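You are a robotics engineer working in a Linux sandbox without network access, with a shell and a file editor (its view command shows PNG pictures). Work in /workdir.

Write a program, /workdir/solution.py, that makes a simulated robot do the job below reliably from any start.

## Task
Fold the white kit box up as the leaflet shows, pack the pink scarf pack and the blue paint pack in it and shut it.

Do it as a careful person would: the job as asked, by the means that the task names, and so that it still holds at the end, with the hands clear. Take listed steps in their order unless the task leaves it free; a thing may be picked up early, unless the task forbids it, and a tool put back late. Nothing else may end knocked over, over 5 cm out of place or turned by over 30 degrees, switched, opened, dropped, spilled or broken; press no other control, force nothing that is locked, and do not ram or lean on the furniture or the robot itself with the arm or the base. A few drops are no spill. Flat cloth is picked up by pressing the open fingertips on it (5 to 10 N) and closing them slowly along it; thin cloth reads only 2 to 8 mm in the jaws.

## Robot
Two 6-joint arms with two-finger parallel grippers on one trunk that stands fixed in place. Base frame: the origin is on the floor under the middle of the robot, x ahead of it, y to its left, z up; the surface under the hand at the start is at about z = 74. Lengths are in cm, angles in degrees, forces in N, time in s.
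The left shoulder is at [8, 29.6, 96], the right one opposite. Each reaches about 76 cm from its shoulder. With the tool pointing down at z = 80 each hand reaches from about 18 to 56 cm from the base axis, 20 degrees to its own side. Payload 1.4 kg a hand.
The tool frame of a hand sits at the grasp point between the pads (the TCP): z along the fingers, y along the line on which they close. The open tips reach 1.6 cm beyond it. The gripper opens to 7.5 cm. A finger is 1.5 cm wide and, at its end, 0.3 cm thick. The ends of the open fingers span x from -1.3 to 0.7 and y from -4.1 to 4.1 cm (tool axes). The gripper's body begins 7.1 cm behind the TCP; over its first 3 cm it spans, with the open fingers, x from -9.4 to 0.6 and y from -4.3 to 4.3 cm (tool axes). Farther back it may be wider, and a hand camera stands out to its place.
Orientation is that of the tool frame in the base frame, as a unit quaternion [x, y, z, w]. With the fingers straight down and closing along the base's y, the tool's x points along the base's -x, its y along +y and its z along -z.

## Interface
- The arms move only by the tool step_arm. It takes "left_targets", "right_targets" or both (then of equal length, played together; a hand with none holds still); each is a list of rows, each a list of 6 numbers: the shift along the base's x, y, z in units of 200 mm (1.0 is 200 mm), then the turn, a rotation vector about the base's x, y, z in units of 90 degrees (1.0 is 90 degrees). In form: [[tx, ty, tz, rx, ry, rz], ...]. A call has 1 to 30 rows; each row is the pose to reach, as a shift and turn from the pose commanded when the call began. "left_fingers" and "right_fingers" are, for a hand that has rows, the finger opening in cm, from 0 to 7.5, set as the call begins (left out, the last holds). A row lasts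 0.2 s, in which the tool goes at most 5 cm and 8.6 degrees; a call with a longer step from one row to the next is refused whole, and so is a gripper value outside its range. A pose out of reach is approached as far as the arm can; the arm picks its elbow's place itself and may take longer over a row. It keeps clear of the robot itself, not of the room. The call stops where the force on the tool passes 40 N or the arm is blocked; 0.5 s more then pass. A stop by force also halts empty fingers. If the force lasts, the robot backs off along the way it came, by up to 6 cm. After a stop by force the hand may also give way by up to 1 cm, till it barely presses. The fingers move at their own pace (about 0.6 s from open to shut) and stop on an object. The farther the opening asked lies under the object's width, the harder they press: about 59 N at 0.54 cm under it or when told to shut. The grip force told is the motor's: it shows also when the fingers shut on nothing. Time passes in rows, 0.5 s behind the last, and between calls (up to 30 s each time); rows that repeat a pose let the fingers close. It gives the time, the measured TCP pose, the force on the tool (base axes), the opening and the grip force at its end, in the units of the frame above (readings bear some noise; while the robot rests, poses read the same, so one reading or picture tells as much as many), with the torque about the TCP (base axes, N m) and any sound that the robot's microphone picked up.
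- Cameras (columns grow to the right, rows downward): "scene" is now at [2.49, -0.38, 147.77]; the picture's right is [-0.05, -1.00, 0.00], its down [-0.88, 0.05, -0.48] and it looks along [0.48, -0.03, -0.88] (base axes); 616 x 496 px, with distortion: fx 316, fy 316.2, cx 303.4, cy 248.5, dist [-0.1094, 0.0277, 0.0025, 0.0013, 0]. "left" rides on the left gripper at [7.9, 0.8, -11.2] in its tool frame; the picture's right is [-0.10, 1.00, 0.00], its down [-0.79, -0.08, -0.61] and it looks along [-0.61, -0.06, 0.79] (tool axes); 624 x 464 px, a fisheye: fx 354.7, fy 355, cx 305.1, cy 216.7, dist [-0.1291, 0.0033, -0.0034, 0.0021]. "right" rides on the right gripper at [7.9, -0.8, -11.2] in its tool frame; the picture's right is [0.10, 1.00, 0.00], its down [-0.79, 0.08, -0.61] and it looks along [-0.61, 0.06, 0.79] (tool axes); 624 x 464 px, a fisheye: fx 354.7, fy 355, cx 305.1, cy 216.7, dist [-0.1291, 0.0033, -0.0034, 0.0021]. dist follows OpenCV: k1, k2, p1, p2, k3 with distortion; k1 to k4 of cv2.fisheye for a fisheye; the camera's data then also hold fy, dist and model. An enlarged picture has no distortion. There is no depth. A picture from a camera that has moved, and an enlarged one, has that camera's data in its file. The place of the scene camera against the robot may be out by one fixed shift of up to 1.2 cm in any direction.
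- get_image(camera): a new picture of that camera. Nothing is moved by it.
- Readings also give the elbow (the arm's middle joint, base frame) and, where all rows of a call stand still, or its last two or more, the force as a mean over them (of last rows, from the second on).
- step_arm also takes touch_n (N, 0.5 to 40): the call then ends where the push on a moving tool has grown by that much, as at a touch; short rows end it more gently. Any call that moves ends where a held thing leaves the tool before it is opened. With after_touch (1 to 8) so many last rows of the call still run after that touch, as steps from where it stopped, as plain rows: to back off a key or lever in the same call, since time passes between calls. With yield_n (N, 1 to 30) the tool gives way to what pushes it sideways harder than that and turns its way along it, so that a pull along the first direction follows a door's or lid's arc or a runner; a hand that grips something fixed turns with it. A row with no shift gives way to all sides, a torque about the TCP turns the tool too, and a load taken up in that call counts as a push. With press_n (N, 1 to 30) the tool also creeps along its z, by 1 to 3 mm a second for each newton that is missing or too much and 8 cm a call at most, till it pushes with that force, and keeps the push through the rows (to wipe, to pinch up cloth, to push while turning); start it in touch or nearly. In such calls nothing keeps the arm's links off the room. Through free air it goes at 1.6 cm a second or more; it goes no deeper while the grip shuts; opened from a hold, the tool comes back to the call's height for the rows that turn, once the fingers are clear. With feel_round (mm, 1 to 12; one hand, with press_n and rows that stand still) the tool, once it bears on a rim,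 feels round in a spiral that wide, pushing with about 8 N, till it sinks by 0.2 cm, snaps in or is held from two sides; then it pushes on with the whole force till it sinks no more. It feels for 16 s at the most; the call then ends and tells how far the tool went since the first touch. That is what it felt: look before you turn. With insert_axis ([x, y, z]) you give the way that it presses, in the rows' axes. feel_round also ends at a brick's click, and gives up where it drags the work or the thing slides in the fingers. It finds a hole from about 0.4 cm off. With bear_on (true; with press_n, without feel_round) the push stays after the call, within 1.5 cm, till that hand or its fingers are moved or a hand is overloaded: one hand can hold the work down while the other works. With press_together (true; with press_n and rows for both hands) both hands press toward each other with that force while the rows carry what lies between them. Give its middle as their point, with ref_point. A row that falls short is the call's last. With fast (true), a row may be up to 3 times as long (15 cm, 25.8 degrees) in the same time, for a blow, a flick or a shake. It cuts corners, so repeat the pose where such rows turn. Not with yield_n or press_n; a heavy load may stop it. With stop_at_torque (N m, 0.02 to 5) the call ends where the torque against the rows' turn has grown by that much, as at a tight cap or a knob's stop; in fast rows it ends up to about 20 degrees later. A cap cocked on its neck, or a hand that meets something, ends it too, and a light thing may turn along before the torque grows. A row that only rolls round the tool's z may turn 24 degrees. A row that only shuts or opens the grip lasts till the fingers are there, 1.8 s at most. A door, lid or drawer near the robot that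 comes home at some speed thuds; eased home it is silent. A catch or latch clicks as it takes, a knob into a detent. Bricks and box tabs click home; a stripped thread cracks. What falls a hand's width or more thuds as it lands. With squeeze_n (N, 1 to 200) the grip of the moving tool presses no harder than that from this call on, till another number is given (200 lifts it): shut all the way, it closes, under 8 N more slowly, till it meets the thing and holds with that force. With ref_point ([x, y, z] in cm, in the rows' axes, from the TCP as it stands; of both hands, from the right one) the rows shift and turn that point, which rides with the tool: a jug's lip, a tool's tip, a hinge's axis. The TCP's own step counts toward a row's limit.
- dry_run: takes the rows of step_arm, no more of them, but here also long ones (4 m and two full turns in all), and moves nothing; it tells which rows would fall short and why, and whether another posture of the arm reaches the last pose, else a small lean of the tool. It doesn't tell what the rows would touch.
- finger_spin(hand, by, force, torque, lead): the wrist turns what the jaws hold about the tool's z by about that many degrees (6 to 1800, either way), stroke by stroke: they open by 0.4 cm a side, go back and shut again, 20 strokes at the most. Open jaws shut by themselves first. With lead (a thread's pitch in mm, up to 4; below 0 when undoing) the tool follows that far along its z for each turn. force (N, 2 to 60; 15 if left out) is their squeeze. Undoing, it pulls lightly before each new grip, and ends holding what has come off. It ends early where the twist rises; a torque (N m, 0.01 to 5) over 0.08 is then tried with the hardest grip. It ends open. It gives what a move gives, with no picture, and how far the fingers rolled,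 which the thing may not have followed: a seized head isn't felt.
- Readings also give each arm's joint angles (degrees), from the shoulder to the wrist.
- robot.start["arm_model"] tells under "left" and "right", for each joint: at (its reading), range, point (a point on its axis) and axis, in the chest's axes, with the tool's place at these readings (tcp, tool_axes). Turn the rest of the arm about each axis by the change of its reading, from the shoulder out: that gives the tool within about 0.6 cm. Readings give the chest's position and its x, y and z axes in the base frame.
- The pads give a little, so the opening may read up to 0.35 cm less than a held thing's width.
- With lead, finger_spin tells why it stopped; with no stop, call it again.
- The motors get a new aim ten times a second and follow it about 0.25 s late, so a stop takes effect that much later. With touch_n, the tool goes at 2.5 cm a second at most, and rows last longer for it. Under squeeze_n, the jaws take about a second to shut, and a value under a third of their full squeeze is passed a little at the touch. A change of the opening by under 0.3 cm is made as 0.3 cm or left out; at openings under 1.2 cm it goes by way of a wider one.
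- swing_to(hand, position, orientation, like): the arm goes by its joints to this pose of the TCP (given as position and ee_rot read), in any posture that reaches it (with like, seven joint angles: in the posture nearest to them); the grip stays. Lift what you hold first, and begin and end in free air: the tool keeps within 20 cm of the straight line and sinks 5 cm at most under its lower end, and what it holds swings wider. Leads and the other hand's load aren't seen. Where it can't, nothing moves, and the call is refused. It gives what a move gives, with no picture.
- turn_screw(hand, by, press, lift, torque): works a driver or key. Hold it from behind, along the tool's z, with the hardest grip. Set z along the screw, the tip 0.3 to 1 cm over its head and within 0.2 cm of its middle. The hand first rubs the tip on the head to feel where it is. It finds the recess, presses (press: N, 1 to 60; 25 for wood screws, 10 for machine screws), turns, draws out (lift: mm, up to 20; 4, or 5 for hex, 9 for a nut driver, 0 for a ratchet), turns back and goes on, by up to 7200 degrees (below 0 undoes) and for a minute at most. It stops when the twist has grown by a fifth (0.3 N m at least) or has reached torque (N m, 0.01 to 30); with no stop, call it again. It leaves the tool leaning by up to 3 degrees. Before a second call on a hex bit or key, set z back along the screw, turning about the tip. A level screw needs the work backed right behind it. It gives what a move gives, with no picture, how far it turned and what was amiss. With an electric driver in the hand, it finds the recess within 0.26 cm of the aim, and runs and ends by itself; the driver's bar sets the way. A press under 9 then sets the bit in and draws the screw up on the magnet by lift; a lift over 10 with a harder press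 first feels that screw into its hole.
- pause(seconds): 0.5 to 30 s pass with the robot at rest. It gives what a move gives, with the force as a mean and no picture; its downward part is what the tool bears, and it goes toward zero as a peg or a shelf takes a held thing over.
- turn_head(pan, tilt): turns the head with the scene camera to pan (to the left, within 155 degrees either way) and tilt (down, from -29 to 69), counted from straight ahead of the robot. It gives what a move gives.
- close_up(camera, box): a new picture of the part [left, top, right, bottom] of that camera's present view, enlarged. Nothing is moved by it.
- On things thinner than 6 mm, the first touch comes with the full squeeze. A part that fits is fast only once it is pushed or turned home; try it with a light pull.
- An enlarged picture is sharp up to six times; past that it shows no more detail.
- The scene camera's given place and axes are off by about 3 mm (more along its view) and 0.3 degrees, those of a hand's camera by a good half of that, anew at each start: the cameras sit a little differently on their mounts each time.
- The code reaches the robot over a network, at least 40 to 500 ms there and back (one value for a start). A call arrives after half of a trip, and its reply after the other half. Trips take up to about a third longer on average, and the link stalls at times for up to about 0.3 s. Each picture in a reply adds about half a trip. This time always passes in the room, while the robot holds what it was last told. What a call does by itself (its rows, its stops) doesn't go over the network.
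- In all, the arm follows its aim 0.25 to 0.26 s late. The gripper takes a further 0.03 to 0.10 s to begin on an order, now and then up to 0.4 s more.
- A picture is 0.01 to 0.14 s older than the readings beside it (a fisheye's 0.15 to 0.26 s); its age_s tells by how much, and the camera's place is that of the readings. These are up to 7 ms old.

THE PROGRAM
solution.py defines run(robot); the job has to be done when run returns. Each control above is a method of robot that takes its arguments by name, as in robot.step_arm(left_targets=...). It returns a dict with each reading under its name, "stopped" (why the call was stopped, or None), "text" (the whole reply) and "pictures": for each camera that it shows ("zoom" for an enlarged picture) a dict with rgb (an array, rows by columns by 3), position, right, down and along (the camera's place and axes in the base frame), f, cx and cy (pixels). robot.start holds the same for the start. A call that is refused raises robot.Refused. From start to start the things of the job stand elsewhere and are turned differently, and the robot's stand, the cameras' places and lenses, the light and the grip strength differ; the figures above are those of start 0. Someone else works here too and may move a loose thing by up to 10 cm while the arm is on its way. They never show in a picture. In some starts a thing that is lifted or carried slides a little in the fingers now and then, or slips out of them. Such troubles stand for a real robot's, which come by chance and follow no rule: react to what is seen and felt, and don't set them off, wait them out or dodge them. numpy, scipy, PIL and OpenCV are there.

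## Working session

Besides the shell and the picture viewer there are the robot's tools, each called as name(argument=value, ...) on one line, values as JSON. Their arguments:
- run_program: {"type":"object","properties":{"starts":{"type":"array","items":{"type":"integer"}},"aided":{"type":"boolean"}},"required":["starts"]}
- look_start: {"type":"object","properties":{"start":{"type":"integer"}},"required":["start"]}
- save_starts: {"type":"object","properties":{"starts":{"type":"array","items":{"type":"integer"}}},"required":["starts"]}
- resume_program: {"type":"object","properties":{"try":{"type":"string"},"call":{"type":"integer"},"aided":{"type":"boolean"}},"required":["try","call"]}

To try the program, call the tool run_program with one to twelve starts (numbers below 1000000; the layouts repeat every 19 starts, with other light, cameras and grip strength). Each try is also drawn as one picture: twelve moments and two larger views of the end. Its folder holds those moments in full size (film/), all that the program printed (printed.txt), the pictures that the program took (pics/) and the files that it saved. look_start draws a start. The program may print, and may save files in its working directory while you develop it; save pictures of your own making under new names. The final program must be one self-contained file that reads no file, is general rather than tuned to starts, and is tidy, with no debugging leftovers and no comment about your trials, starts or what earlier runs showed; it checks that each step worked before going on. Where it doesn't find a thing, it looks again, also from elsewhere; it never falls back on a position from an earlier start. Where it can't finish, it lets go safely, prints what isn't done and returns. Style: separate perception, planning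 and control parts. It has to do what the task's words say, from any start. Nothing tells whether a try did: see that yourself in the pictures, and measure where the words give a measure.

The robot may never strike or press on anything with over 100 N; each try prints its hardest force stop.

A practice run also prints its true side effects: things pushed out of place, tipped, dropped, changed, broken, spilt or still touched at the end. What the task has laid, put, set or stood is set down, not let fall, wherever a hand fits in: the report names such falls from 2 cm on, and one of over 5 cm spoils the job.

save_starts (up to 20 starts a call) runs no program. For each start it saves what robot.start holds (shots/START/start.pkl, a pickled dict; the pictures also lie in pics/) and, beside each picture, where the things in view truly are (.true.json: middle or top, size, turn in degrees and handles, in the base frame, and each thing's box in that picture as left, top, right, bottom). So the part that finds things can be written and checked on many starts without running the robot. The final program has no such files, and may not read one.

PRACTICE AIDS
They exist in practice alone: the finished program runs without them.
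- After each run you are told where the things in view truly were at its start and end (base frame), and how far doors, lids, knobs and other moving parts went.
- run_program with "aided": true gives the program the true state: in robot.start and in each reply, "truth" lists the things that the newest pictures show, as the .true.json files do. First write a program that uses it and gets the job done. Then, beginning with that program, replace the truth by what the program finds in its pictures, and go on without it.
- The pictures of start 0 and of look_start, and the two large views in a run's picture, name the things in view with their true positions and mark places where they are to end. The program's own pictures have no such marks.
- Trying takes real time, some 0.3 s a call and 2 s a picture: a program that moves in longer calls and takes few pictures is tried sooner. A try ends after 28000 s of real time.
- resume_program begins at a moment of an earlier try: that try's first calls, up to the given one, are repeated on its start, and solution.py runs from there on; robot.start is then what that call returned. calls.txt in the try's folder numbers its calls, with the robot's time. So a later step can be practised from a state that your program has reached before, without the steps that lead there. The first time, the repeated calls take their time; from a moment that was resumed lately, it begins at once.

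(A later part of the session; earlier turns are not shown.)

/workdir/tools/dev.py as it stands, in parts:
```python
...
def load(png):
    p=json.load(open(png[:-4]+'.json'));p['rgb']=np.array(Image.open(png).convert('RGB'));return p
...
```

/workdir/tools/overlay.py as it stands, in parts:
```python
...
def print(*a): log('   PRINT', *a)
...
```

```bash
cd /workdir && sed -n 735,770p src/5_steps.py && cat src/4_control.py
```

```text
    def fork_poses(self, fork):
        return [raised(fork.clamp(), 5)] + [fork.clamp()] * 3

    def folds(self, box):
        return {'back wall': 14, 'lid': 2}

    def perform(self, eyes, way):
        box, fork = eyes.scene.box, way.helpers[0].fork
        holder, hand = Hand(eyes, OTHER[way.hand], box), Hand(eyes, way.hand, box)

        def carry(angle, pull=0.):
            return self.carry(way.flip, way.pitch, way.v, angle, pull)

        start = box['back wall'] + box['lid']
        astride = Pose(on_lid(box['back wall'], box['lid'], LID) + [-.65, way.v, 1.55], carry(0).axes)
        fork.take(holder)
        hand.approach(raised(astride, 5.3), 4)
        hand.go(astride, step=2)
        hand.go(carry(start), 0, squeeze_n=30, wait=6)
        hand.expect_grip(.1, .8)
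        hand.go([carry(angle, 3) for angle in np.linspace(start, self.TOP, 7)[1:]], step=2)
        hand.dwell()
        hand.go([carry(angle) for angle in np.linspace(self.TOP, 24, 5)[1:]], step=2)
        hand.grip(3)
        hand.go(drawn_back(carry(24), 5), step=2)
        hand.park()
        holder.go(fork.clamp(), 3, wait=2)
        holder.go(raised(fork.clamp(), 5))


class ShutLid(LidStep):
    """Swings the lid over from behind, while the other hand guides the flap in behind the front wall."""
    SWING = ((52, 18), (60, 22), (68, 24), (78, 26), (88, 28), (90, 30))

    def __str__(self):


# ====================================================================================== control

class Arms:
    """Moves the hands along true poses, allowing for the arms' errors and their softness."""

    def __init__(self, robot, scene):
        self.robot, self.scene, self.reading = robot, scene, robot.start
        self.command = {hand: self.read(hand) for hand in SIGN}
        self.parked, self.adrift = dict.fromkeys(SIGN, False), set()
        self.heard = ''

    def call(self, control, **arguments):
        reply = getattr(self.robot, control)(**arguments)
        if 'left_position' in reply:
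            self.reading = reply
        self.heard += ' '.join(line for line in reply['text'].splitlines() if line.startswith('heard'))
        return reply

    def clicks(self):
        return self.heard.count('click')

    def read(self, hand):
        return (np.array(self.reading[f'{hand}_position'], float),
                Rotation.from_quat(self.reading[f'{hand}_ee_rot']).as_matrix())

    def joints(self, hand):
        return inverse(hand, *self.read(hand))

    def opening(self, hand):
        return self.reading[f'{hand}_gripper_width']

    def pose(self, hand):
        """Where the middle of the fingertips truly is."""
        tcp, axes = self.scene.errors[hand].true_pose(self.joints(hand))
        return Pose(tcp + axes @ TIP, axes)

    def aim(self, hand, pose):
        """The pose to command so that the hand takes this true pose and exerts its force."""
        q = self.scene.errors[hand].joints_for(pose.point - pose.axes @ pose.at, pose.axes)
        if joint_margin(q) < -3:
            raise Retry('a pose is out of reach')
        return forward(hand, np.clip(give(hand, q, pose.force, pose.at)[0], JOINT_MIN + .5, JOINT_MAX - .5))[:2]

    def rows(self, paths, step, swing):
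        """Cuts the hands' paths into rows of at most so many cm and degrees."""
        paths = {hand: [self.command[hand]] + path for hand, path in paths.items()}
        rows = {hand: [] for hand in paths}
        for k in range(1, len(next(iter(paths.values())))):
            moves = {hand: (path[k][0] - path[k - 1][0], turn_vector(path[k][1] @ path[k - 1][1].T))
                     for hand, path in paths.items()}
            count = int(max(max(norm(shift) / step, norm(spin) / swing) for shift, spin in moves.values()) + .9999)
            for (hand, (shift, spin)), share in itertools.product(moves.items(), np.linspace(0, 1, max(count, 1) + 1)[1:]):
                rows[hand].append((paths[hand][k - 1][0] + share * shift, turn(share * spin) @ paths[hand][k - 1][1]))
        return rows

    def play(self, paths, openings=None, step=4., swing=8., wait=0, **options):
        """Plays commanded poses for one or both hands; `wait` rows more let the fingers close."""
        rows = {hand: path + path[-1:] * wait for hand, path in self.rows(paths, step, swing).items()}
        fingers = {f'{hand}_fingers': float(np.clip(opening, 0, 7.5))
                   for hand, opening in (openings or {}).items() if opening is not None}
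        self.parked.update(dict.fromkeys(paths, False))
        for first in range(0, len(next(iter(rows.values()))), 20):
            targets = {f'{hand}_targets': [
                np.r_[(tcp - self.command[hand][0]) / 20, turn_vector(axes @ self.command[hand][1].T) / 90].tolist()
                for tcp, axes in path[first:first + 20]] for hand, path in rows.items()}
            reply = self.call('step_arm', **targets, **fingers, **options)
            short = [hand for hand in SIGN if reply['stopped'] or f'{hand} hand out of reach' in reply['text']]
            self.command.update({hand: path[first:first + 20][-1] for hand, path in rows.items()})
            self.command.update({hand: self.read(hand) for hand in short})
            if short:
                self.adrift.update(short)
                for hand in short:
                    with suppress(self.robot.Refused):
                        self.settle(hand)
                return reply['stopped'] or 'out of reach'
        return None

    def move(self, paths, openings=None, frame=None, **options):
        """Moves hands along lists of true poses, given in a frame or else in the base frame."""
        paths = {hand: [self.aim(hand, in_world(frame, pose) if frame else pose) for pose in path]
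                 for hand, path in paths.items()}
        holding = {hand: [self.command[hand]] for hand in SIGN if hand not in paths and not self.parked[hand]}
        stop = self.play(paths, openings, **options)
        for _ in range(2):
            if stop and 'left the' in stop and not self.scene.carried:        # a panel has turned in the fingers
                if holding:
                    self.play(holding, step=2)
                lead = next(iter(paths))
                tcp, axes = self.command[lead]
                nearest = int(np.argmin([norm(p - tcp) + norm(turn_vector(a @ axes.T)) / 10 for p, a in paths[lead]]))
                stop = self.play({hand: path[nearest:] for hand, path in paths.items()}, openings, **options)
        if stop and (stop != 'out of reach' or any(
                norm(self.command[hand][0] - path[-1][0]) > 1.5 for hand, path in paths.items())):
            raise Retry(stop)

    def grip(self, hand, opening, squeeze=200, wait=2):
        self.play({hand: [self.command[hand]]}, {hand: opening}, wait=wait, squeeze_n=squeeze)

    def relax(self, hand):
        """Stops pressing."""
        self.play({hand: [self.read(hand)]}, step=1)

    def travel(self, hand, pose, opening=None, least_room=-.3):
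        """Takes a hand through free air to a true pose."""
        goal = inverse(hand, *self.aim(hand, pose))
        start = np.clip(inverse(hand, *self.command[hand]), JOINT_MIN, JOINT_MAX)
        other = balls(forward(OTHER[hand], self.joints(OTHER[hand])))
        width = self.opening(hand) if opening is None else opening
        path, room = self.scene.route(hand, start, goal, width, other, self.scene.carried)
        if room < least_room:
            raise Retry('no clear path')
        stop = self.play({hand: list(zip(*forward(hand, path)[:2]))}, {hand: opening}, step=4.8, swing=8.4)
        if stop and (stop != 'out of reach' or norm(self.command[hand][0] - forward(hand, goal).tcp) > 1.5):
            raise Retry(stop)

    def park(self, hand):
        """Parks a hand; after a stop, when the command is known only roughly, it is given anew as a whole pose."""
        if not self.parked[hand]:
            self.travel(hand, PARK[hand], least_room=-2.5)
            self.parked[hand] = True
        if hand in self.adrift:
            self.settle(hand)

    def settle(self, hand):
        """Gives a hand's command anew as a whole pose, since after a stop it is known only roughly."""
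        tcp, axes = self.command[hand]
        self.call('swing_to', hand=hand, position=tcp.tolist(), orientation=Rotation.from_matrix(axes).as_quat().tolist(),
                  like=self.reading[f'{hand}_joint angles'])
        self.adrift.remove(hand)

    def withdraw(self, hand):
        """Lets go, stands the hand as upright as can be about its fingertips, lifts it and parks it."""
        if not self.parked[hand]:
            self.relax(hand)
            if .08 < self.opening(hand) < 6:
                self.grip(hand, self.opening(hand) + 2.5)
            point, axes = self.pose(hand)[:2]
            upright = unit(np.cross(axes[:, 2], -Z)) * np.degrees(np.arccos(np.clip(-axes[2, 2], -1, 1)))
            for rise, share in itertools.product((8, 5, 3), (1, .7, .4, 0)):
                poses = [Pose(point + up * Z, turn(share * upright) @ axes) for up in (1.5, rise)]
                if point[2] + rise < TABLE + 14 and self.scene.ease(hand, *stacked(poses)).min() > 0:
                    self.play({hand: [self.aim(hand, pose) for pose in poses]}, step=1.5, swing=6)
                    break
        self.park(hand)


class Eyes:
    """Takes pictures and keeps the scene up to date."""
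    HEAD_POSES = ((-8, 62), (-30, 58), (15, 58))

    def __init__(self, arms):
        self.arms, self.scene = arms, arms.scene
        self.correction, self.white, self.wide = np.zeros(6), {}, None

    def view(self, picture, camera='scene'):
        if camera != 'scene':
            view = View(picture, white=self.white.get(camera))
        else:
            shadows = np.concatenate([arm_shadow(hand, self.arms.joints(hand)) for hand in SIGN])
            view = View(picture, shadows, self.white.get(camera))
            view.shift(self.correction, view.position)
        self.white.setdefault(camera, view.white)
        return view

    def whole(self):
        self.wide = self.view(self.arms.call('get_image', camera='scene')['pictures']['scene'])
        return self.wide

    def zoom(self, points, margin=3.):
        """An enlarged scene picture that holds these points."""
        points = points[points[:, 0] > min(CHEST_FRONT + 2, points[:, 0].max() - 5)]
        pixels = self.wide.project(np.r_[points + margin * heading(45) * 1.4, points - margin * heading(45) * 1.4])
        size = np.array(self.wide.table.shape[::-1])
        half = size / 2 * np.clip((np.ptp(pixels, axis=0) / size).max(), 1 / 6, 1)
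        middle = np.clip((pixels.min(0) + pixels.max(0)) / 2, half, size - half)
        window = [int(k) for k in np.r_[middle - half, middle + half]]
        return self.view(self.arms.call('close_up', camera='scene', box=window)['pictures']['zoom'])

    def from_hand(self, hand):
        """A picture from a hand's camera, placed where that camera truly is."""
        view = self.view(self.arms.call('get_image', camera=hand)['pictures'][hand], hand)
        (tcp, axes), error, true = self.arms.read(hand), self.scene.errors[hand], self.arms.pose(hand)
        true_tcp, true_axes = true.point + true.axes @ (error.camera_shift - TIP), true.axes @ error.camera_turn
        view.shift(np.r_[true_tcp - tcp, turn_vector(true_axes @ axes.T)], tcp)
        return view, true_tcp, true_axes

    def search_box(self, box, yaws, panels=None):
        """Seeks a box folded like this one all over the table, judging by these panels."""
        top = TopView(self.whole())
        table = self.scene.table or top.borders([])
        if table is None:
            return None
        places, best = search_box(top, table, box, yaws), None
        for _ in range(2):
            fits = [fit_box(top.view, place, (), (2, 1.5, 1, .6), panels) for place in places]
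            best = max(fits, key=lambda fit: certainty(top.view, fit, panels))
            places = [best] + [box.at(best.x + x, best.y + y, best.yaw + yaw)
                               for x, y, yaw in itertools.product((-2, 2), (-1.5, 1.5), (-5, 5))]
        return best if certainty(top.view, best, panels) > .25 else None

    def survey(self):
        """Finds the blank, the table, the leaflet and the packs, and the scene camera's own error."""
        scene = self.scene
        for pan, tilt in self.HEAD_POSES:
            self.arms.call('turn_head', pan=pan, tilt=tilt)
            scene.box = self.search_box(Box(0, 0, 0), range(-180, 180, 4))
            if scene.box:
                break
        else:
            raise Trouble('the blank was not found')
        view = self.zoom(scene.box.rim())
        for reaches in ((1, .6), (.4, .3), (.2, .2)):
            scene.box = fit_box(view, scene.box, reaches=reaches)
            motion, scene.box = fit_scene_camera(view, scene.box, self.correction, reaches[-1])
            self.correction = self.correction + motion
        self.look_round()

    def look_round(self):
        """Finds the table's borders, the leaflet and the packs that are not packed yet."""
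        scene, top = self.scene, TopView(self.whole())
        if scene.table is None:
            scene.table = top.borders(scene.box.outlines())
        scene.leaflet = find_leaflet(top, scene.table, scene.box, scene.leaflet)
        for name in set(PACK_SIZES) - set(scene.packed):
            pack, fit = find_pack(top.view, name)
            if pack and (fit > .7 or name not in scene.packs):
                scene.packs[name] = pack

    def calibrate(self, hand):
        """Learns an arm's errors from its camera's pictures of the blank."""
        arms, scene, sightings = self.arms, self.scene, []
        picture, (tcp, axes) = arms.call('get_image', camera=hand)['pictures'][hand], arms.read(hand)
        camera = (np.array(picture['position']) - tcp) @ axes, np.array(picture['along']) @ axes
        for pose in scene.viewpoints(hand, camera, 14):
            try:
                arms.travel(hand, pose, 7.5)
            except Retry:
                continue
            view, tcp, axes = self.from_hand(hand)
            sighting = sight_hand(view, scene.box, arms.joints(hand), tcp, axes, 3 if len(sightings) > 2 else 7.5)
            if sighting:
                sightings.append(sighting)
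            if sighting and len(sightings) in (1, 3, 7):
                scene.errors[hand], _ = fit_arm(hand, sightings)
        arms.park(hand)
        if len(sightings) < 7:
            return False
        scene.errors[hand], misfits = fit_arm(hand, sightings)
        return np.median(misfits) < 5

    def relocate(self, box, steady):
        """Finds the box's place by these panels, near where it was or else anywhere."""
        def closely(box):
            view = self.zoom(box.rim())
            found = fit_box(view, box, reaches=(1.5, 1, .6, .3), panels=steady)
            return certainty(view, found, steady), view, found

        sightings = [closely(box)]
        for pan, tilt in self.HEAD_POSES[1:] + self.HEAD_POSES[:1]:
            if sightings[0][0] < .8:
                other = self.search_box(box, np.arange(box.yaw - 60, box.yaw + 61, 4), steady)
                sightings += [closely(other)] if other else []
            sureness, view, found = max(sightings, key=lambda sighting: sighting[0])
            if sureness > .35:
                return view, found
            self.arms.call('turn_head', pan=pan, tilt=tilt)
        raise Trouble('the box was lost from sight')

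    def look(self, box, doubts=()):
        """Measures the box, expected to be like this one; doubts are lists of angles among which to search."""
        scene = self.scene
        moved = {k for candidates in doubts for name in candidates[0] for k in carried_by(name)}
        view, box = self.relocate(box, [k for k in range(len(NAMES)) if k not in moved])
        for candidates in doubts:
            box = scan_creases(view, box, candidates)
        free = [name for name in NAMES[1:] if not (scene.locked and name in LOCKED)]
        box = fit_box(view, box, free, (.4, .3, .2))
        for name in free:
            share, count = match(view, box, [NAMES.index(name)])
            if share < .3 and count > 10 and name not in ('wall top', 'inner wall'):
                box = fit_box(view, scan_creases(view, box, angles_of(name), margin=6), [name], (.3, .2))
        scene.box = box

    def check_box(self, hand):
        """Makes sure that the box is still where it was seen."""
        box = self.scene.box
        view = self.zoom(box.rim())
        if match(view, box)[1] < 60:
            view = self.from_hand(hand)[0]
        found = fit_box(view, box, reaches=(.5, .3))
        share, count = match(view, found)
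        if count > 25 and (share < .45 or norm(found.rim() - box.rim()).mean() > .45):
            raise Retry('the box has been moved')

    def check_pack(self, hand, pack):
        """Makes sure that a pack under a hand is still where it was seen."""
        if not shows_pack(self.from_hand(hand)[0], pack):
            raise Retry(f'the {pack.name} has been moved')

    def look_at_packs(self):
        """Finds the packs, and tells those that lie well in the box from those that are loose."""
        scene, found = self.scene, {}
        for name in PACK_SIZES:
            for pan, tilt in self.HEAD_POSES[1:] + self.HEAD_POSES[:1]:
                pack, _ = find_pack(self.whole(), name)
                if pack:
                    break
                self.arms.call('turn_head', pan=pan, tilt=tilt)
            else:
                raise Trouble(f'the {name} was not found')
            inside = abs(scene.box.local(pack.origin)[:2]).max() < HALF_DEPTH
            found[name] = find_pack(self.zoom(pack.corners()), name, CARD * inside)[0] or pack
        stowed = [Pack(name, *scene.box.local(pack.origin)[:2], pack.yaw - scene.box.yaw, pack.floor) for name, pack in found.items()]
        stowed = [pack for pack in stowed if well_packed(pack, slack=.6)]
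        scene.packed = {pack.name: pack for pack in stowed if len(stowed) == len(found) or in_one_half(pack)}
        scene.packs = {name: pack for name, pack in found.items() if name not in scene.packed}


class Hand:
    """One hand at work in a frame."""

    def __init__(self, eyes, name, frame):
        self.eyes, self.arms, self.name, self.frame = eyes, eyes.arms, name, frame

    def opening(self):
        return self.arms.opening(self.name)

    def tip(self):
        return self.frame.local(self.arms.pose(self.name).point)

    def travel(self, pose, opening=None):
        self.arms.travel(self.name, in_world(self.frame, pose), opening)

    def approach(self, pose, opening):
        """Comes to a pose over the box and, unless the other hand holds it, looks whether the box is still there."""
        self.travel(pose, opening)
        if self.arms.parked[OTHER[self.name]]:
            self.eyes.check_box(self.name)

    def go(self, poses, opening=None, **options):
        self.arms.move({self.name: [poses] if isinstance(poses, Pose) else poses}, {self.name: opening},
                       self.frame, **options)

    def grip(self, opening, squeeze=200, wait=2):
        self.arms.grip(self.name, opening, squeeze, wait)

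    def expect_grip(self, least, most):
        if self.opening() > most:
            self.dwell(1)
        if not least <= self.opening() <= most:
            raise Retry(f'the {self.name} fingers read {self.opening():.2f} cm')

    def dwell(self, seconds=8):
        """Holds a crease bent, so that it takes more of the bend."""
        self.arms.call('pause', seconds=seconds)

    def park(self):
        self.arms.park(self.name)
```

```bash
cd /workdir && cat /tmp/x1.py; cat tools/sim.py; cat tools/lb.py; grep -n "class Pack" -A32 src/1_model.py; grep -n "def packs_apart" -A10 src/*.py; grep -n "MOST_LAG" src/*.py
```

```text
def finish(self):
    eyes, scene = self.eyes, self.scene
    name = 'blue paint pack'
    def where():
        eyes.whole(); t = TRUE[name]; return np.array(t['centre']), t['yaw']
    hand = Hand(eyes, 'left', Placed(0, 0, 0))
    for push, drag, pitch, spin, beyond in ((3,1.5,64,90,3.6), (3,1.5,56,90,3.6), (3,1.5,56,90,2.5), (3,1.5,48,90,3.2), (3,1.5,48,45,3.2), (3,1.5,48,0,3.2), (3,1.5,56,90,1),(3,1.5,48,90,1),(3,1.5,40,90,1)):
        c, yaw = where()
        start = np.r_[c[:2], 1.9] + beyond * heading(-17)
        axes = down(-17, pitch) @ rot(Z, spin)
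        p = Pose(start, axes)
        try:
            hand.travel(raised(p, 4), 0)
            hand.go(raised(p, .3), step=2)
            hand.go(pushing(p, -push * Z), step=.7)
            a = hand.tip(); f0 = eyes.arms.reading['left_contact_force']
            d = -heading(-17)
            hand.go([Pose(start + k * d, axes, drag * d - push * Z) for k in (0, 1.5)], step=.7)
            b = hand.tip(); f1 = eyes.arms.reading['left_contact_force']
            hand.go([Pose(b, axes), Pose(b + 4 * Z, axes)], step=1.5)
            hand.park()
        except Retry as e:
            log('retry', str(e)[:60]); self.clear_hands(); continue
        c2, yaw2 = where()
        log('T', pitch, spin, beyond, 'd%.0f' % norm((start - shoulder('left'))[:2]), fmt(a - start), fmt(f0, 0), fmt(b - a), fmt(f1, 0), 'moved', fmt(c2 - c), yaw2 - yaw)
Job.finish = finish
# offline planning run with ideal outcomes: sim.py layouts... [seed=N]
exec(open('/workdir/tools/dev.py').read())
LAY=pickle.load(open('/workdir/tools/layouts.pkl','rb'))
NEAR={10:-17,14:-17}
def scene_for(k,seed=0):
    d=LAY[k];s=Scene();r=np.random.default_rng(seed*100+k);j=(lambda n,a:r.normal(0,a,n)*(seed>0))
    s.box=Box(*(np.array(d['box'])+j(3,.5)));s.table=d['table']
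    if k in NEAR: s.table=(np.array([heading(135)[:2],heading(-45)[:2],heading(45)[:2]]),np.array([NEAR[k],78,88.]))
    s.leaflet=Leaflet(*(d['leaflet'] or (40,-39,-50)));s.packs={n:Pack(n,*(np.array(p)+j(3,.4))) for n,p in d['packs'].items()}
    s.errors={h:ArmError(h,np.r_[j(6,1.6),np.zeros(6),j(3,.4),np.zeros(8)]) for h in SIGN}
    return s,j
def simulate(k,seed=0):
    job=Job.__new__(Job);job.scene,j=scene_for(k,seed);s=job.scene;job.tries,job.last=Counter(),None;out=[];t0=time.time()
    try:
        while True:
            steps=due_steps(job.progress())
            if not steps: break
            step,way=job.plan(steps);job.tries[str(step)]+=1
            if job.tries[str(step)]>12: raise Trouble('loop '+str(step))
            e=min([way.ease]+[h.ease for h in way.helpers])
            if isinstance(step,Slide): s.box=s.box.at(*(way.path[-1]+j(3,.3)));out.append('S%s(%.0f,%.0f,%.0f)'%('p' if way.opening>7 else '',*way.path[-1]))
            elif isinstance(step,DrawPack):
                p=s.packs[step.pack];d=s.box.world(way.poses[2].point)-s.box.world(way.poses[0].point)
                s.packs[p.name]=Pack(p.name,p.x+d[0],p.y+d[1],p.yaw);out.append('D%s(%.0f,%.0f)'%(p.name[0],p.x+d[0],p.y+d[1]))
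            else:
                p=step.outcome(job.progress());s.box,s.locked=p.box,p.locked
                if isinstance(step,PutPack):
                    pose=way.poses[0];flip,pitch,off=way.grasp;yaw=atan(pose.axes[1,1],pose.axes[0,1])-90-flip
                    s.packed[step.pack]=Pack(step.pack,*(pose.point-off*heading(yaw+flip))[:2],yaw,CARD);del s.packs[step.pack]
                if e<GOOD or way.cost>19: out.append(f"{short(str(step).replace('the ',''))}:e{e:.0f}c{way.cost:.0f}")
            job.last=step
        res='OK'
    except Trouble as t: res='FAIL '+str(t)
    print(k,f'{time.time()-t0:.0f}s',' '.join(out),res,flush=True)
    return job
if __name__=='__main__':
    seed=next((int(a[5:]) for a in sys.argv if a.startswith('seed=')),0)
    for k in sys.argv[1:]:
        if k.isdigit(): simulate(int(k),seed)
#!/usr/bin/env python3
"""lb.py RUN: very brief log: step initials; details only for oddities"""
import sys,re,glob,subprocess
for r in sorted(glob.glob(f'/workdir/runs/{sys.argv[1]}*')):
    t=subprocess.run(['python3','/workdir/tools/lg.py',r[14:]+'$'],capture_output=True,text=True).stdout.splitlines()
    out=[];prev=None
    for l in t[1:]:
        m=re.match(r'(\d+) (.*?) ([LR]) e(\d+) c(-?\d+)',l)
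        if not m: out.append(l[:200]);continue
        name=m[2].replace('lift ','l').replace('crease ','c').replace('back ear','BE').replace('front ear','FE').replace(' side','S').replace(' wing','W').replace(' in','').replace(' up','^').replace(' box','').replace(' wall','').replace(' scarf pack','').replace(' paint pack','').replace("'s tabs home",'').replace(' ','')
        odd=re.findall(r'(!STOP\[\d+\].{0,22}|!reach|!! .{0,48}|ERR\(.*?\))',l)+[x for x in re.findall(r' (\w+=-?\d+/-?\d+)',l) if abs(int(x.split('=')[1].split('/')[0])-int(x.split('/')[1]))>7]
        odd=[o for o in odd if 'stopped in row' not in o]
        val=re.findall(r'=>.*? (?:[RL][SW]|F|WT)=(?:-?\d+/)?(-?\d+)',l) if name.startswith('l') else []
        s=name+(val[0] if val else '')+('(e%s)'%m[4] if int(m[4])<8 else '')+(('p' if 'w=7.4' in l else '')+''.join(re.findall(r'@\(.*?\)',l)) if name=='slide' else '')
        out.append(f'[{m[1]} {s} '+' '.join(o.split('=>')[0].strip() for o in odd)+']' if odd else s)
    print(r[14:],' '.join(out))
419:class Pack(Placed):
420-    """A pack that lies flat, its long side along its first axis."""
421-
422-    def __init__(self, name, x, y, yaw, floor=0.):
423-        super().__init__(x, y, yaw)
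424-        self.name, self.size, self.floor = name, PACK_SIZES[name], floor
425-
426-    def corners(self):
427-        return self.world(np.array(list(itertools.product((-.5, .5), (-.5, .5), (0, 1)))) * self.size + self.floor * Z)
428-
429-    def rim(self):
430-        grid = np.array(list(itertools.product(np.linspace(-.5, .5, 11), (-.5, 0, .5), (.4, 1))))
431-        return self.world(grid * self.size + self.floor * Z)
432-
433-
434-def packs_apart(pack, other):
435-    return outside(half_planes(other.corners()[:, :2]), pack.rim()).min() > .3
436-
437-
438-def well_packed(pack, slack):
439-    """Whether a pack, given in the box's frame, leaves room for the flap, the wings and the back wall."""
440-    u, v, _ = pack.corners().T
441-    return u.min() > -7.4 - slack and u.max() < 6.3 + slack and abs(v).max() < 7.2 + slack
442-
443-
444-def in_one_half(pack):
445-    """Whether a pack, given in the box's frame, leaves the other half of the box free."""
446-    u, v, _ = pack.corners().T
447-    return u.max() < -.2 or u.min() > -.4 or v.max() < .3 or v.min() > -.3
448-
449-
450-class Leaflet(Placed):
451-    """The leaflet's board; its origin is the middle of its lower edge, and it leans back along its first axis."""
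src/1_model.py:434:def packs_apart(pack, other):
src/1_model.py-435-    return outside(half_planes(other.corners()[:, :2]), pack.rim()).min() > .3
src/1_model.py-436-
src/1_model.py-437-
src/1_model.py-438-def well_packed(pack, slack):
src/1_model.py-439-    """Whether a pack, given in the box's frame, leaves room for the flap, the wings and the back wall."""
src/1_model.py-440-    u, v, _ = pack.corners().T
src/1_model.py-441-    return u.min() > -7.4 - slack and u.max() < 6.3 + slack and abs(v).max() < 7.2 + slack
src/1_model.py-442-
src/1_model.py-443-
src/1_model.py-444-def in_one_half(pack):
src/1_model.py:117:MOST_LAG = 12.7                                              # cm that the TCP may be behind its command
src/1_model.py:185:    return q + angles * (MOST_LAG / np.maximum(lag, MOST_LAG))[..., None], lag
src/3_planning.py:100:            ease[within] = np.minimum.reduce([ease[within], GOOD + 3 + MOST_LAG - lag, 8 * trunk_gap(cover(forward(hand, command)))])
```

```bash
cd /workdir && grep -n "PACK_SIZES =" -A2 src/1_model.py; sed -n 1,200p src/1_model.py; python3 - <<'E'
import pickle,numpy as np
L=pickle.load(open('/workdir/tools/layouts.pkl','rb'))
for k in sorted(L):
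    d=L[k];s=''
    for n,p in d['packs'].items():
        p=np.array(p);v=p[:2]-[8,29.6];w=p[:2]-[8,-29.6]
        h=v if np.hypot(*v)<np.hypot(*w) else w
        rel=((p[2]-np.degrees(np.arctan2(h[1],h[0]))+90)%180)-90
        s+=f' | {n[0]} {np.round(p,0)} dL{np.hypot(*v):.0f} dR{np.hypot(*w):.0f} rel{rel:.0f}'
    print(k,np.round(d['box'],0),s, d['leaflet'] and np.round(d['leaflet'],0))
E
```

```text
416:PACK_SIZES = {'pink scarf pack': np.array([11.5, 4.8, 2.0]), 'blue paint pack': np.array([11.0, 4.0, 1.8])}
417-
418-
"""Folds a mailer box up from its flat blank, packs two packs into it and shuts it.

The file has five parts: models, perception, planning, control and the steps of the job.
Lengths are in cm, angles in degrees and forces in N.  The box frame has its origin on the table
under the middle of the box's base; its axes are u (toward the front wall), v and z (up).
"""
import copy
import itertools
from collections import Counter, namedtuple
from contextlib import suppress

import cv2
import numpy as np
from scipy import ndimage
from scipy.optimize import least_squares, minimize
from scipy.spatial import cKDTree
from scipy.spatial.transform import Rotation


class Trouble(Exception):
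    """The job cannot be finished."""


class Retry(Exception):
    """A step has to be planned anew from a fresh look."""


# ======================================================================================= models

X, Y, Z = np.eye(3)
TABLE = 74.0
SIGN = {'left': 1, 'right': -1}
OTHER = {'left': 'right', 'right': 'left'}


def dot(a, b):
    return (a * b).sum(-1)


def norm(v):
    return np.linalg.norm(v, axis=-1)


def unit(v):
    return v / (norm(v)[..., None] + 1e-12)


def sin(angle):
    return np.sin(np.radians(angle))


def cos(angle):
    return np.cos(np.radians(angle))


def atan(y, x):
    return np.degrees(np.arctan2(y, x))


def wrap(angle):
    return (angle + 180) % 360 - 180


def heading(angle):
    """Level unit vector(s) at this angle from the first axis."""
    return np.stack([cos(angle), sin(angle), np.zeros(np.shape(angle))], -1)


def rising(angle):
    """Unit vector in the box's u-z plane, at this angle above u."""
    return np.array([cos(angle), 0, sin(angle)])


def rot(axis, angle):
    """Matrix (or stack of matrices) of a turn about a unit axis."""
    x, y, z = axis
    skew = np.array([[0, -z, y], [z, 0, -x], [-y, x, 0.]])
    angle = np.asarray(angle)[..., None, None]
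    return np.eye(3) + sin(angle) * skew + (1 - cos(angle)) * (skew @ skew)


def turn(vector):
    return Rotation.from_rotvec(np.radians(vector)).as_matrix()


def turn_vector(matrix):
    return np.degrees(Rotation.from_matrix(matrix).as_rotvec())


def down(yaw=0., pitch=0., roll=0.):
    """Tool pointing down, its body toward the heading yaw; pitch tips the fingers that way."""
    return rot(Z, yaw) @ rot(X, roll) @ rot(Y, -pitch) @ np.diag([-1., 1, -1])


def half_planes(outline):
    """Outward normals and offsets of the convex hull of points in the plane."""
    hull = cv2.convexHull(np.float32(outline))[:, 0].astype(float)
    along = unit(np.roll(hull, -1, 0) - hull)
    normals = np.c_[along[:, 1], -along[:, 0]]
    return normals, dot(normals, hull)


def outside(planes, points):
    """How far points lie outside a convex outline; below zero inside it."""
    normals, offsets = planes
    return (points[..., :2] @ normals.T - offsets).max(-1)


# ---------------------------------------------------------------------------------------- arms

TIP = np.array([0, 0, 1.6])
WRIST = np.array([-4.4, 0, -16.63])
UPPER_ARM, FOREARM, FOREARM_BEND, WRIST_LINK = 26.4, 25.23, 103.77, 7.4
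JOINT_MIN = np.array([-148, -88, 2, -88, 2, -118.])
JOINT_MAX = np.array([173, 118, 175, 88, 178, 118.])
JOINT_STIFFNESS = np.array([80, 80, 80, 10, 10, 10.])        # N m per radian
MOST_LAG = 12.7                                              # cm that the TCP may be behind its command
LINK_MASS = np.array([1.5, 1.0, 0.45, 0.9])
CHEST_FRONT, CHEST_Z, CHEST_HALF = 15.3, 82.55, 2.8

Chain = namedtuple('Chain', 'tcp axes joints joint_axes')


def shoulder(hand):
    return np.array([6, 30. * SIGN[hand], 96])


def inverse(hand, tcp, axes):
    """Joint angles for tool poses; NaN where a pose is out of reach."""
    sign, wrist = SIGN[hand], tcp + axes @ WRIST - shoulder(hand)
    azimuth = atan(wrist[..., 1], wrist[..., 0])
    out, across = heading(azimuth), heading(azimuth + 90)
    x, z = axes[..., 0], axes[..., 2]
    sideways = dot(z, across)
    link = unit(z - sideways[..., None] * across)
    link_angle = (atan(link[..., 2], dot(link, out)) + 270) % 360 - 270
    far = dot(wrist, out) - 2 - WRIST_LINK * dot(link, out)
    high = wrist[..., 2] - WRIST_LINK * link[..., 2]
    span = np.hypot(far, high)
    opening = (span ** 2 + UPPER_ARM ** 2 - FOREARM ** 2) / (2 * span * UPPER_ARM)
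    beyond = (span > UPPER_ARM + FOREARM + .7) | (span < 5)
    upper = atan(high, far) + np.degrees(np.arccos(np.where(beyond, np.nan, np.clip(opening, -1, 1))))
    q2 = 90 - upper
    q3 = FOREARM_BEND - q2 - atan(high - UPPER_ARM * sin(upper), far - UPPER_ARM * cos(upper))
    normal = np.cross(across, link)
    return np.stack([-sign * azimuth, q2, q3, 90 - q2 - q3 - link_angle,
                     90 + sign * np.degrees(np.arcsin(np.clip(sideways, -1, 1))),
                     -sign * atan(dot(x, np.cross(z, normal)), dot(x, normal))], -1)


def forward(hand, q):
    """Tool pose, joint places and joint axes for joint angles."""
    sign = SIGN[hand]
    out, across = heading(-sign * q[..., 0]), heading(90 - sign * q[..., 0])
    q2, q3, q4, q5, q6 = (q[..., k, None] for k in range(1, 6))

    def toward(elevation):
        return out * cos(elevation) + Z * sin(elevation)

    root = shoulder(hand) + 2 * out
    elbow = root + UPPER_ARM * toward(90 - q2)
    bend = elbow + FOREARM * toward(FOREARM_BEND - q2 - q3)
    link = toward(90 - q2 - q3 - q4)
    wrist, normal = bend + WRIST_LINK * link, np.cross(link, across)
    z = link * cos(q5 - 90) + across * sign * sin(q5 - 90)
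    x = -normal * cos(q6) + np.cross(z, normal) * sign * sin(q6)
    axes = np.stack([x, np.cross(z, x), z], -1)
    return Chain(wrist - axes @ WRIST, axes,
                 np.stack([root - 2 * out, root, elbow, bend, wrist, wrist], -2),
                 np.stack([-sign * Z + 0 * out, across, across, across, sign * normal, -sign * z], -2))


def joint_margin(q):
    """Degrees to the nearest joint's end, or eighths of a cm to the end of the arm's reach."""
    stretch = (UPPER_ARM + FOREARM) * (1 - cos((q[..., 2] + 90 - FOREARM_BEND) / 2))
    return np.nan_to_num(np.minimum(np.minimum(q - JOINT_MIN, JOINT_MAX - q).min(-1), 8 * stretch), nan=-50)


def give(hand, q, force, at=TIP):
    """The joint angles to command so that the tool's point `at` exerts a force, and the lag that this calls for."""
    chain = forward(hand, q)
    levers = np.cross(chain.joint_axes, ((chain.tcp + chain.axes @ at)[..., None, :] - chain.joints) / 100)
    angles = np.degrees(dot(levers, force[..., None, :]) / JOINT_STIFFNESS)
    lag = norm(forward(hand, q + angles).tcp - chain.tcp)
    return q + angles * (MOST_LAG / np.maximum(lag, MOST_LAG))[..., None], lag


def gravity_torque(hand, q):
    chain = forward(hand, q)
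    joints = chain.joints
    centres = np.concatenate([(joints[..., 1:4, :] + joints[..., 2:5, :]) / 2,
                              joints[..., 4:5, :] + 6 * chain.axes[..., None, :, 2]], -2)
    moments = np.cross((centres[..., None, :, :] - joints[..., None, :]) / 100, -9.81 * LINK_MASS[:, None] * Z)
    borne = np.arange(4) >= np.minimum(np.arange(6) - 1, 3)[:, None]
    return dot((moments * borne[..., None]).sum(-2), chain.joint_axes)


def both_sides(balls):
    return np.array([(x, sign * y, z, r) for x, y, z, r in balls for sign in ((1, -1) if y else (1,))])

0 [37. -6. 29.]  | p [50. 22. -4.] dL43 dR67 rel6 | b [ 67.  12. 146.] dL62 dR72 rel-17 [ 47. -21. -46.]
1 [34. -2. 62.]  | p [58. 13. 55.] dL53 dR66 rel73 | b [ 66.  -3. -13.] dL67 dR64 rel-38 [ 43. -22. -42.]
2 [ 31. -15.  50.]  | p [41. 10.  8.] dL38 dR52 rel39 | b [58.  0. 98.] dL58 dR58 rel-52 [ 40. -26. -40.]
3 [ 37. -16.  27.]  | p [  47.    8. -151.] dL45 dR55 rel58 | b [ 65.   6. -66.] dL61 dR67 rel-44 [ 41. -36. -50.]
4 [39. -6. 19.]  | p [ 56.  14. -49.] dL51 dR65 rel-31 | b [70. 10. 57.] dL65 dR73 rel75 [ 35. -37. -53.]
5 [29. -6. 63.]  | p [  48.   17. -142.] dL42 dR62 rel55 | b [  58.    6. -163.] dL55 dR62 rel42 [ 35. -31. -34.]
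6 [ 32. -20.  21.]  | p [50. 11. 33.] dL46 dR58 rel57 | b [ 59.   4. 163.] dL57 dR62 rel9 None
7 [ 36. -10.  22.]  | p [52. 14. 13.] dL46 dR62 rel32 | b [ 73.   7. -24.] dL69 dR75 rel-5 [ 52. -24. -38.]
8 [32.  0. 58.]  | p [39. 32. 95.] dL31 dR69 rel-89 | b [  50.   24. -176.] dL42 dR68 rel12 [ 52. -10.   3.]
9 [30. -9. 36.]  | p [  54.   -4. -121.] dL57 dR52 rel30 | b [ 66.   5. -11.] dL63 dR67 rel12 [ 47. -30. -49.]
10 [32. -9. 42.]  | p [ 60.  -1. -75.] dL60 dR59 rel76 | b [ 67.   9. 153.] dL63 dR71 rel-8 [ 44. -32. -52.]
11 [ 35. -14.  40.]  | p [57. 13. 72.] dL52 dR65 rel-89 | b [ 63.  -2. -33.] dL64 dR61 rel-59 [ 40. -31. -52.]
12 [ 35. -15.  55.]  | p [  44.   12. -174.] dL41 dR55 rel32 | b [ 69.   3. -53.] dL67 dR69 rel-29 [ 51. -25. -38.]
13 [43. -8. 45.]  | p [ 57.  15. 109.] dL51 dR67 rel-55 | b [ 69.  18. 127.] dL62 dR78 rel-42 [ 54. -19. -45.]
14 [33. -6. 44.]  | p [ 65.   3. -89.] dL63 dR65 rel-64 | b [ 49.  16. -66.] dL43 dR61 rel-47 [ 46. -28. -53.]
15 [ 33. -10.  59.]  | p [  52.   18. -120.] dL46 dR65 rel75 | b [62.  1. 29.] dL62 dR62 rel57 [ 52. -23. -38.]
16 [40. -0. 51.]  | p [65. -2. 87.] dL65 dR64 rel61 | b [  66.   16. -165.] dL59 dR74 rel28 [ 42. -23. -44.]
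17 [ 41. -11.  44.]  | p [  57.   20. -134.] dL50 dR70 rel57 | b [  68.   13. -138.] dL62 dR73 rel58 [ 48. -27. -52.]
18 [ 37. -15.  27.]  | p [48. 11. 59.] dL45 dR57 rel84 | b [69.  6.  4.] dL65 dR71 rel25 [ 47. -28. -48.]
```

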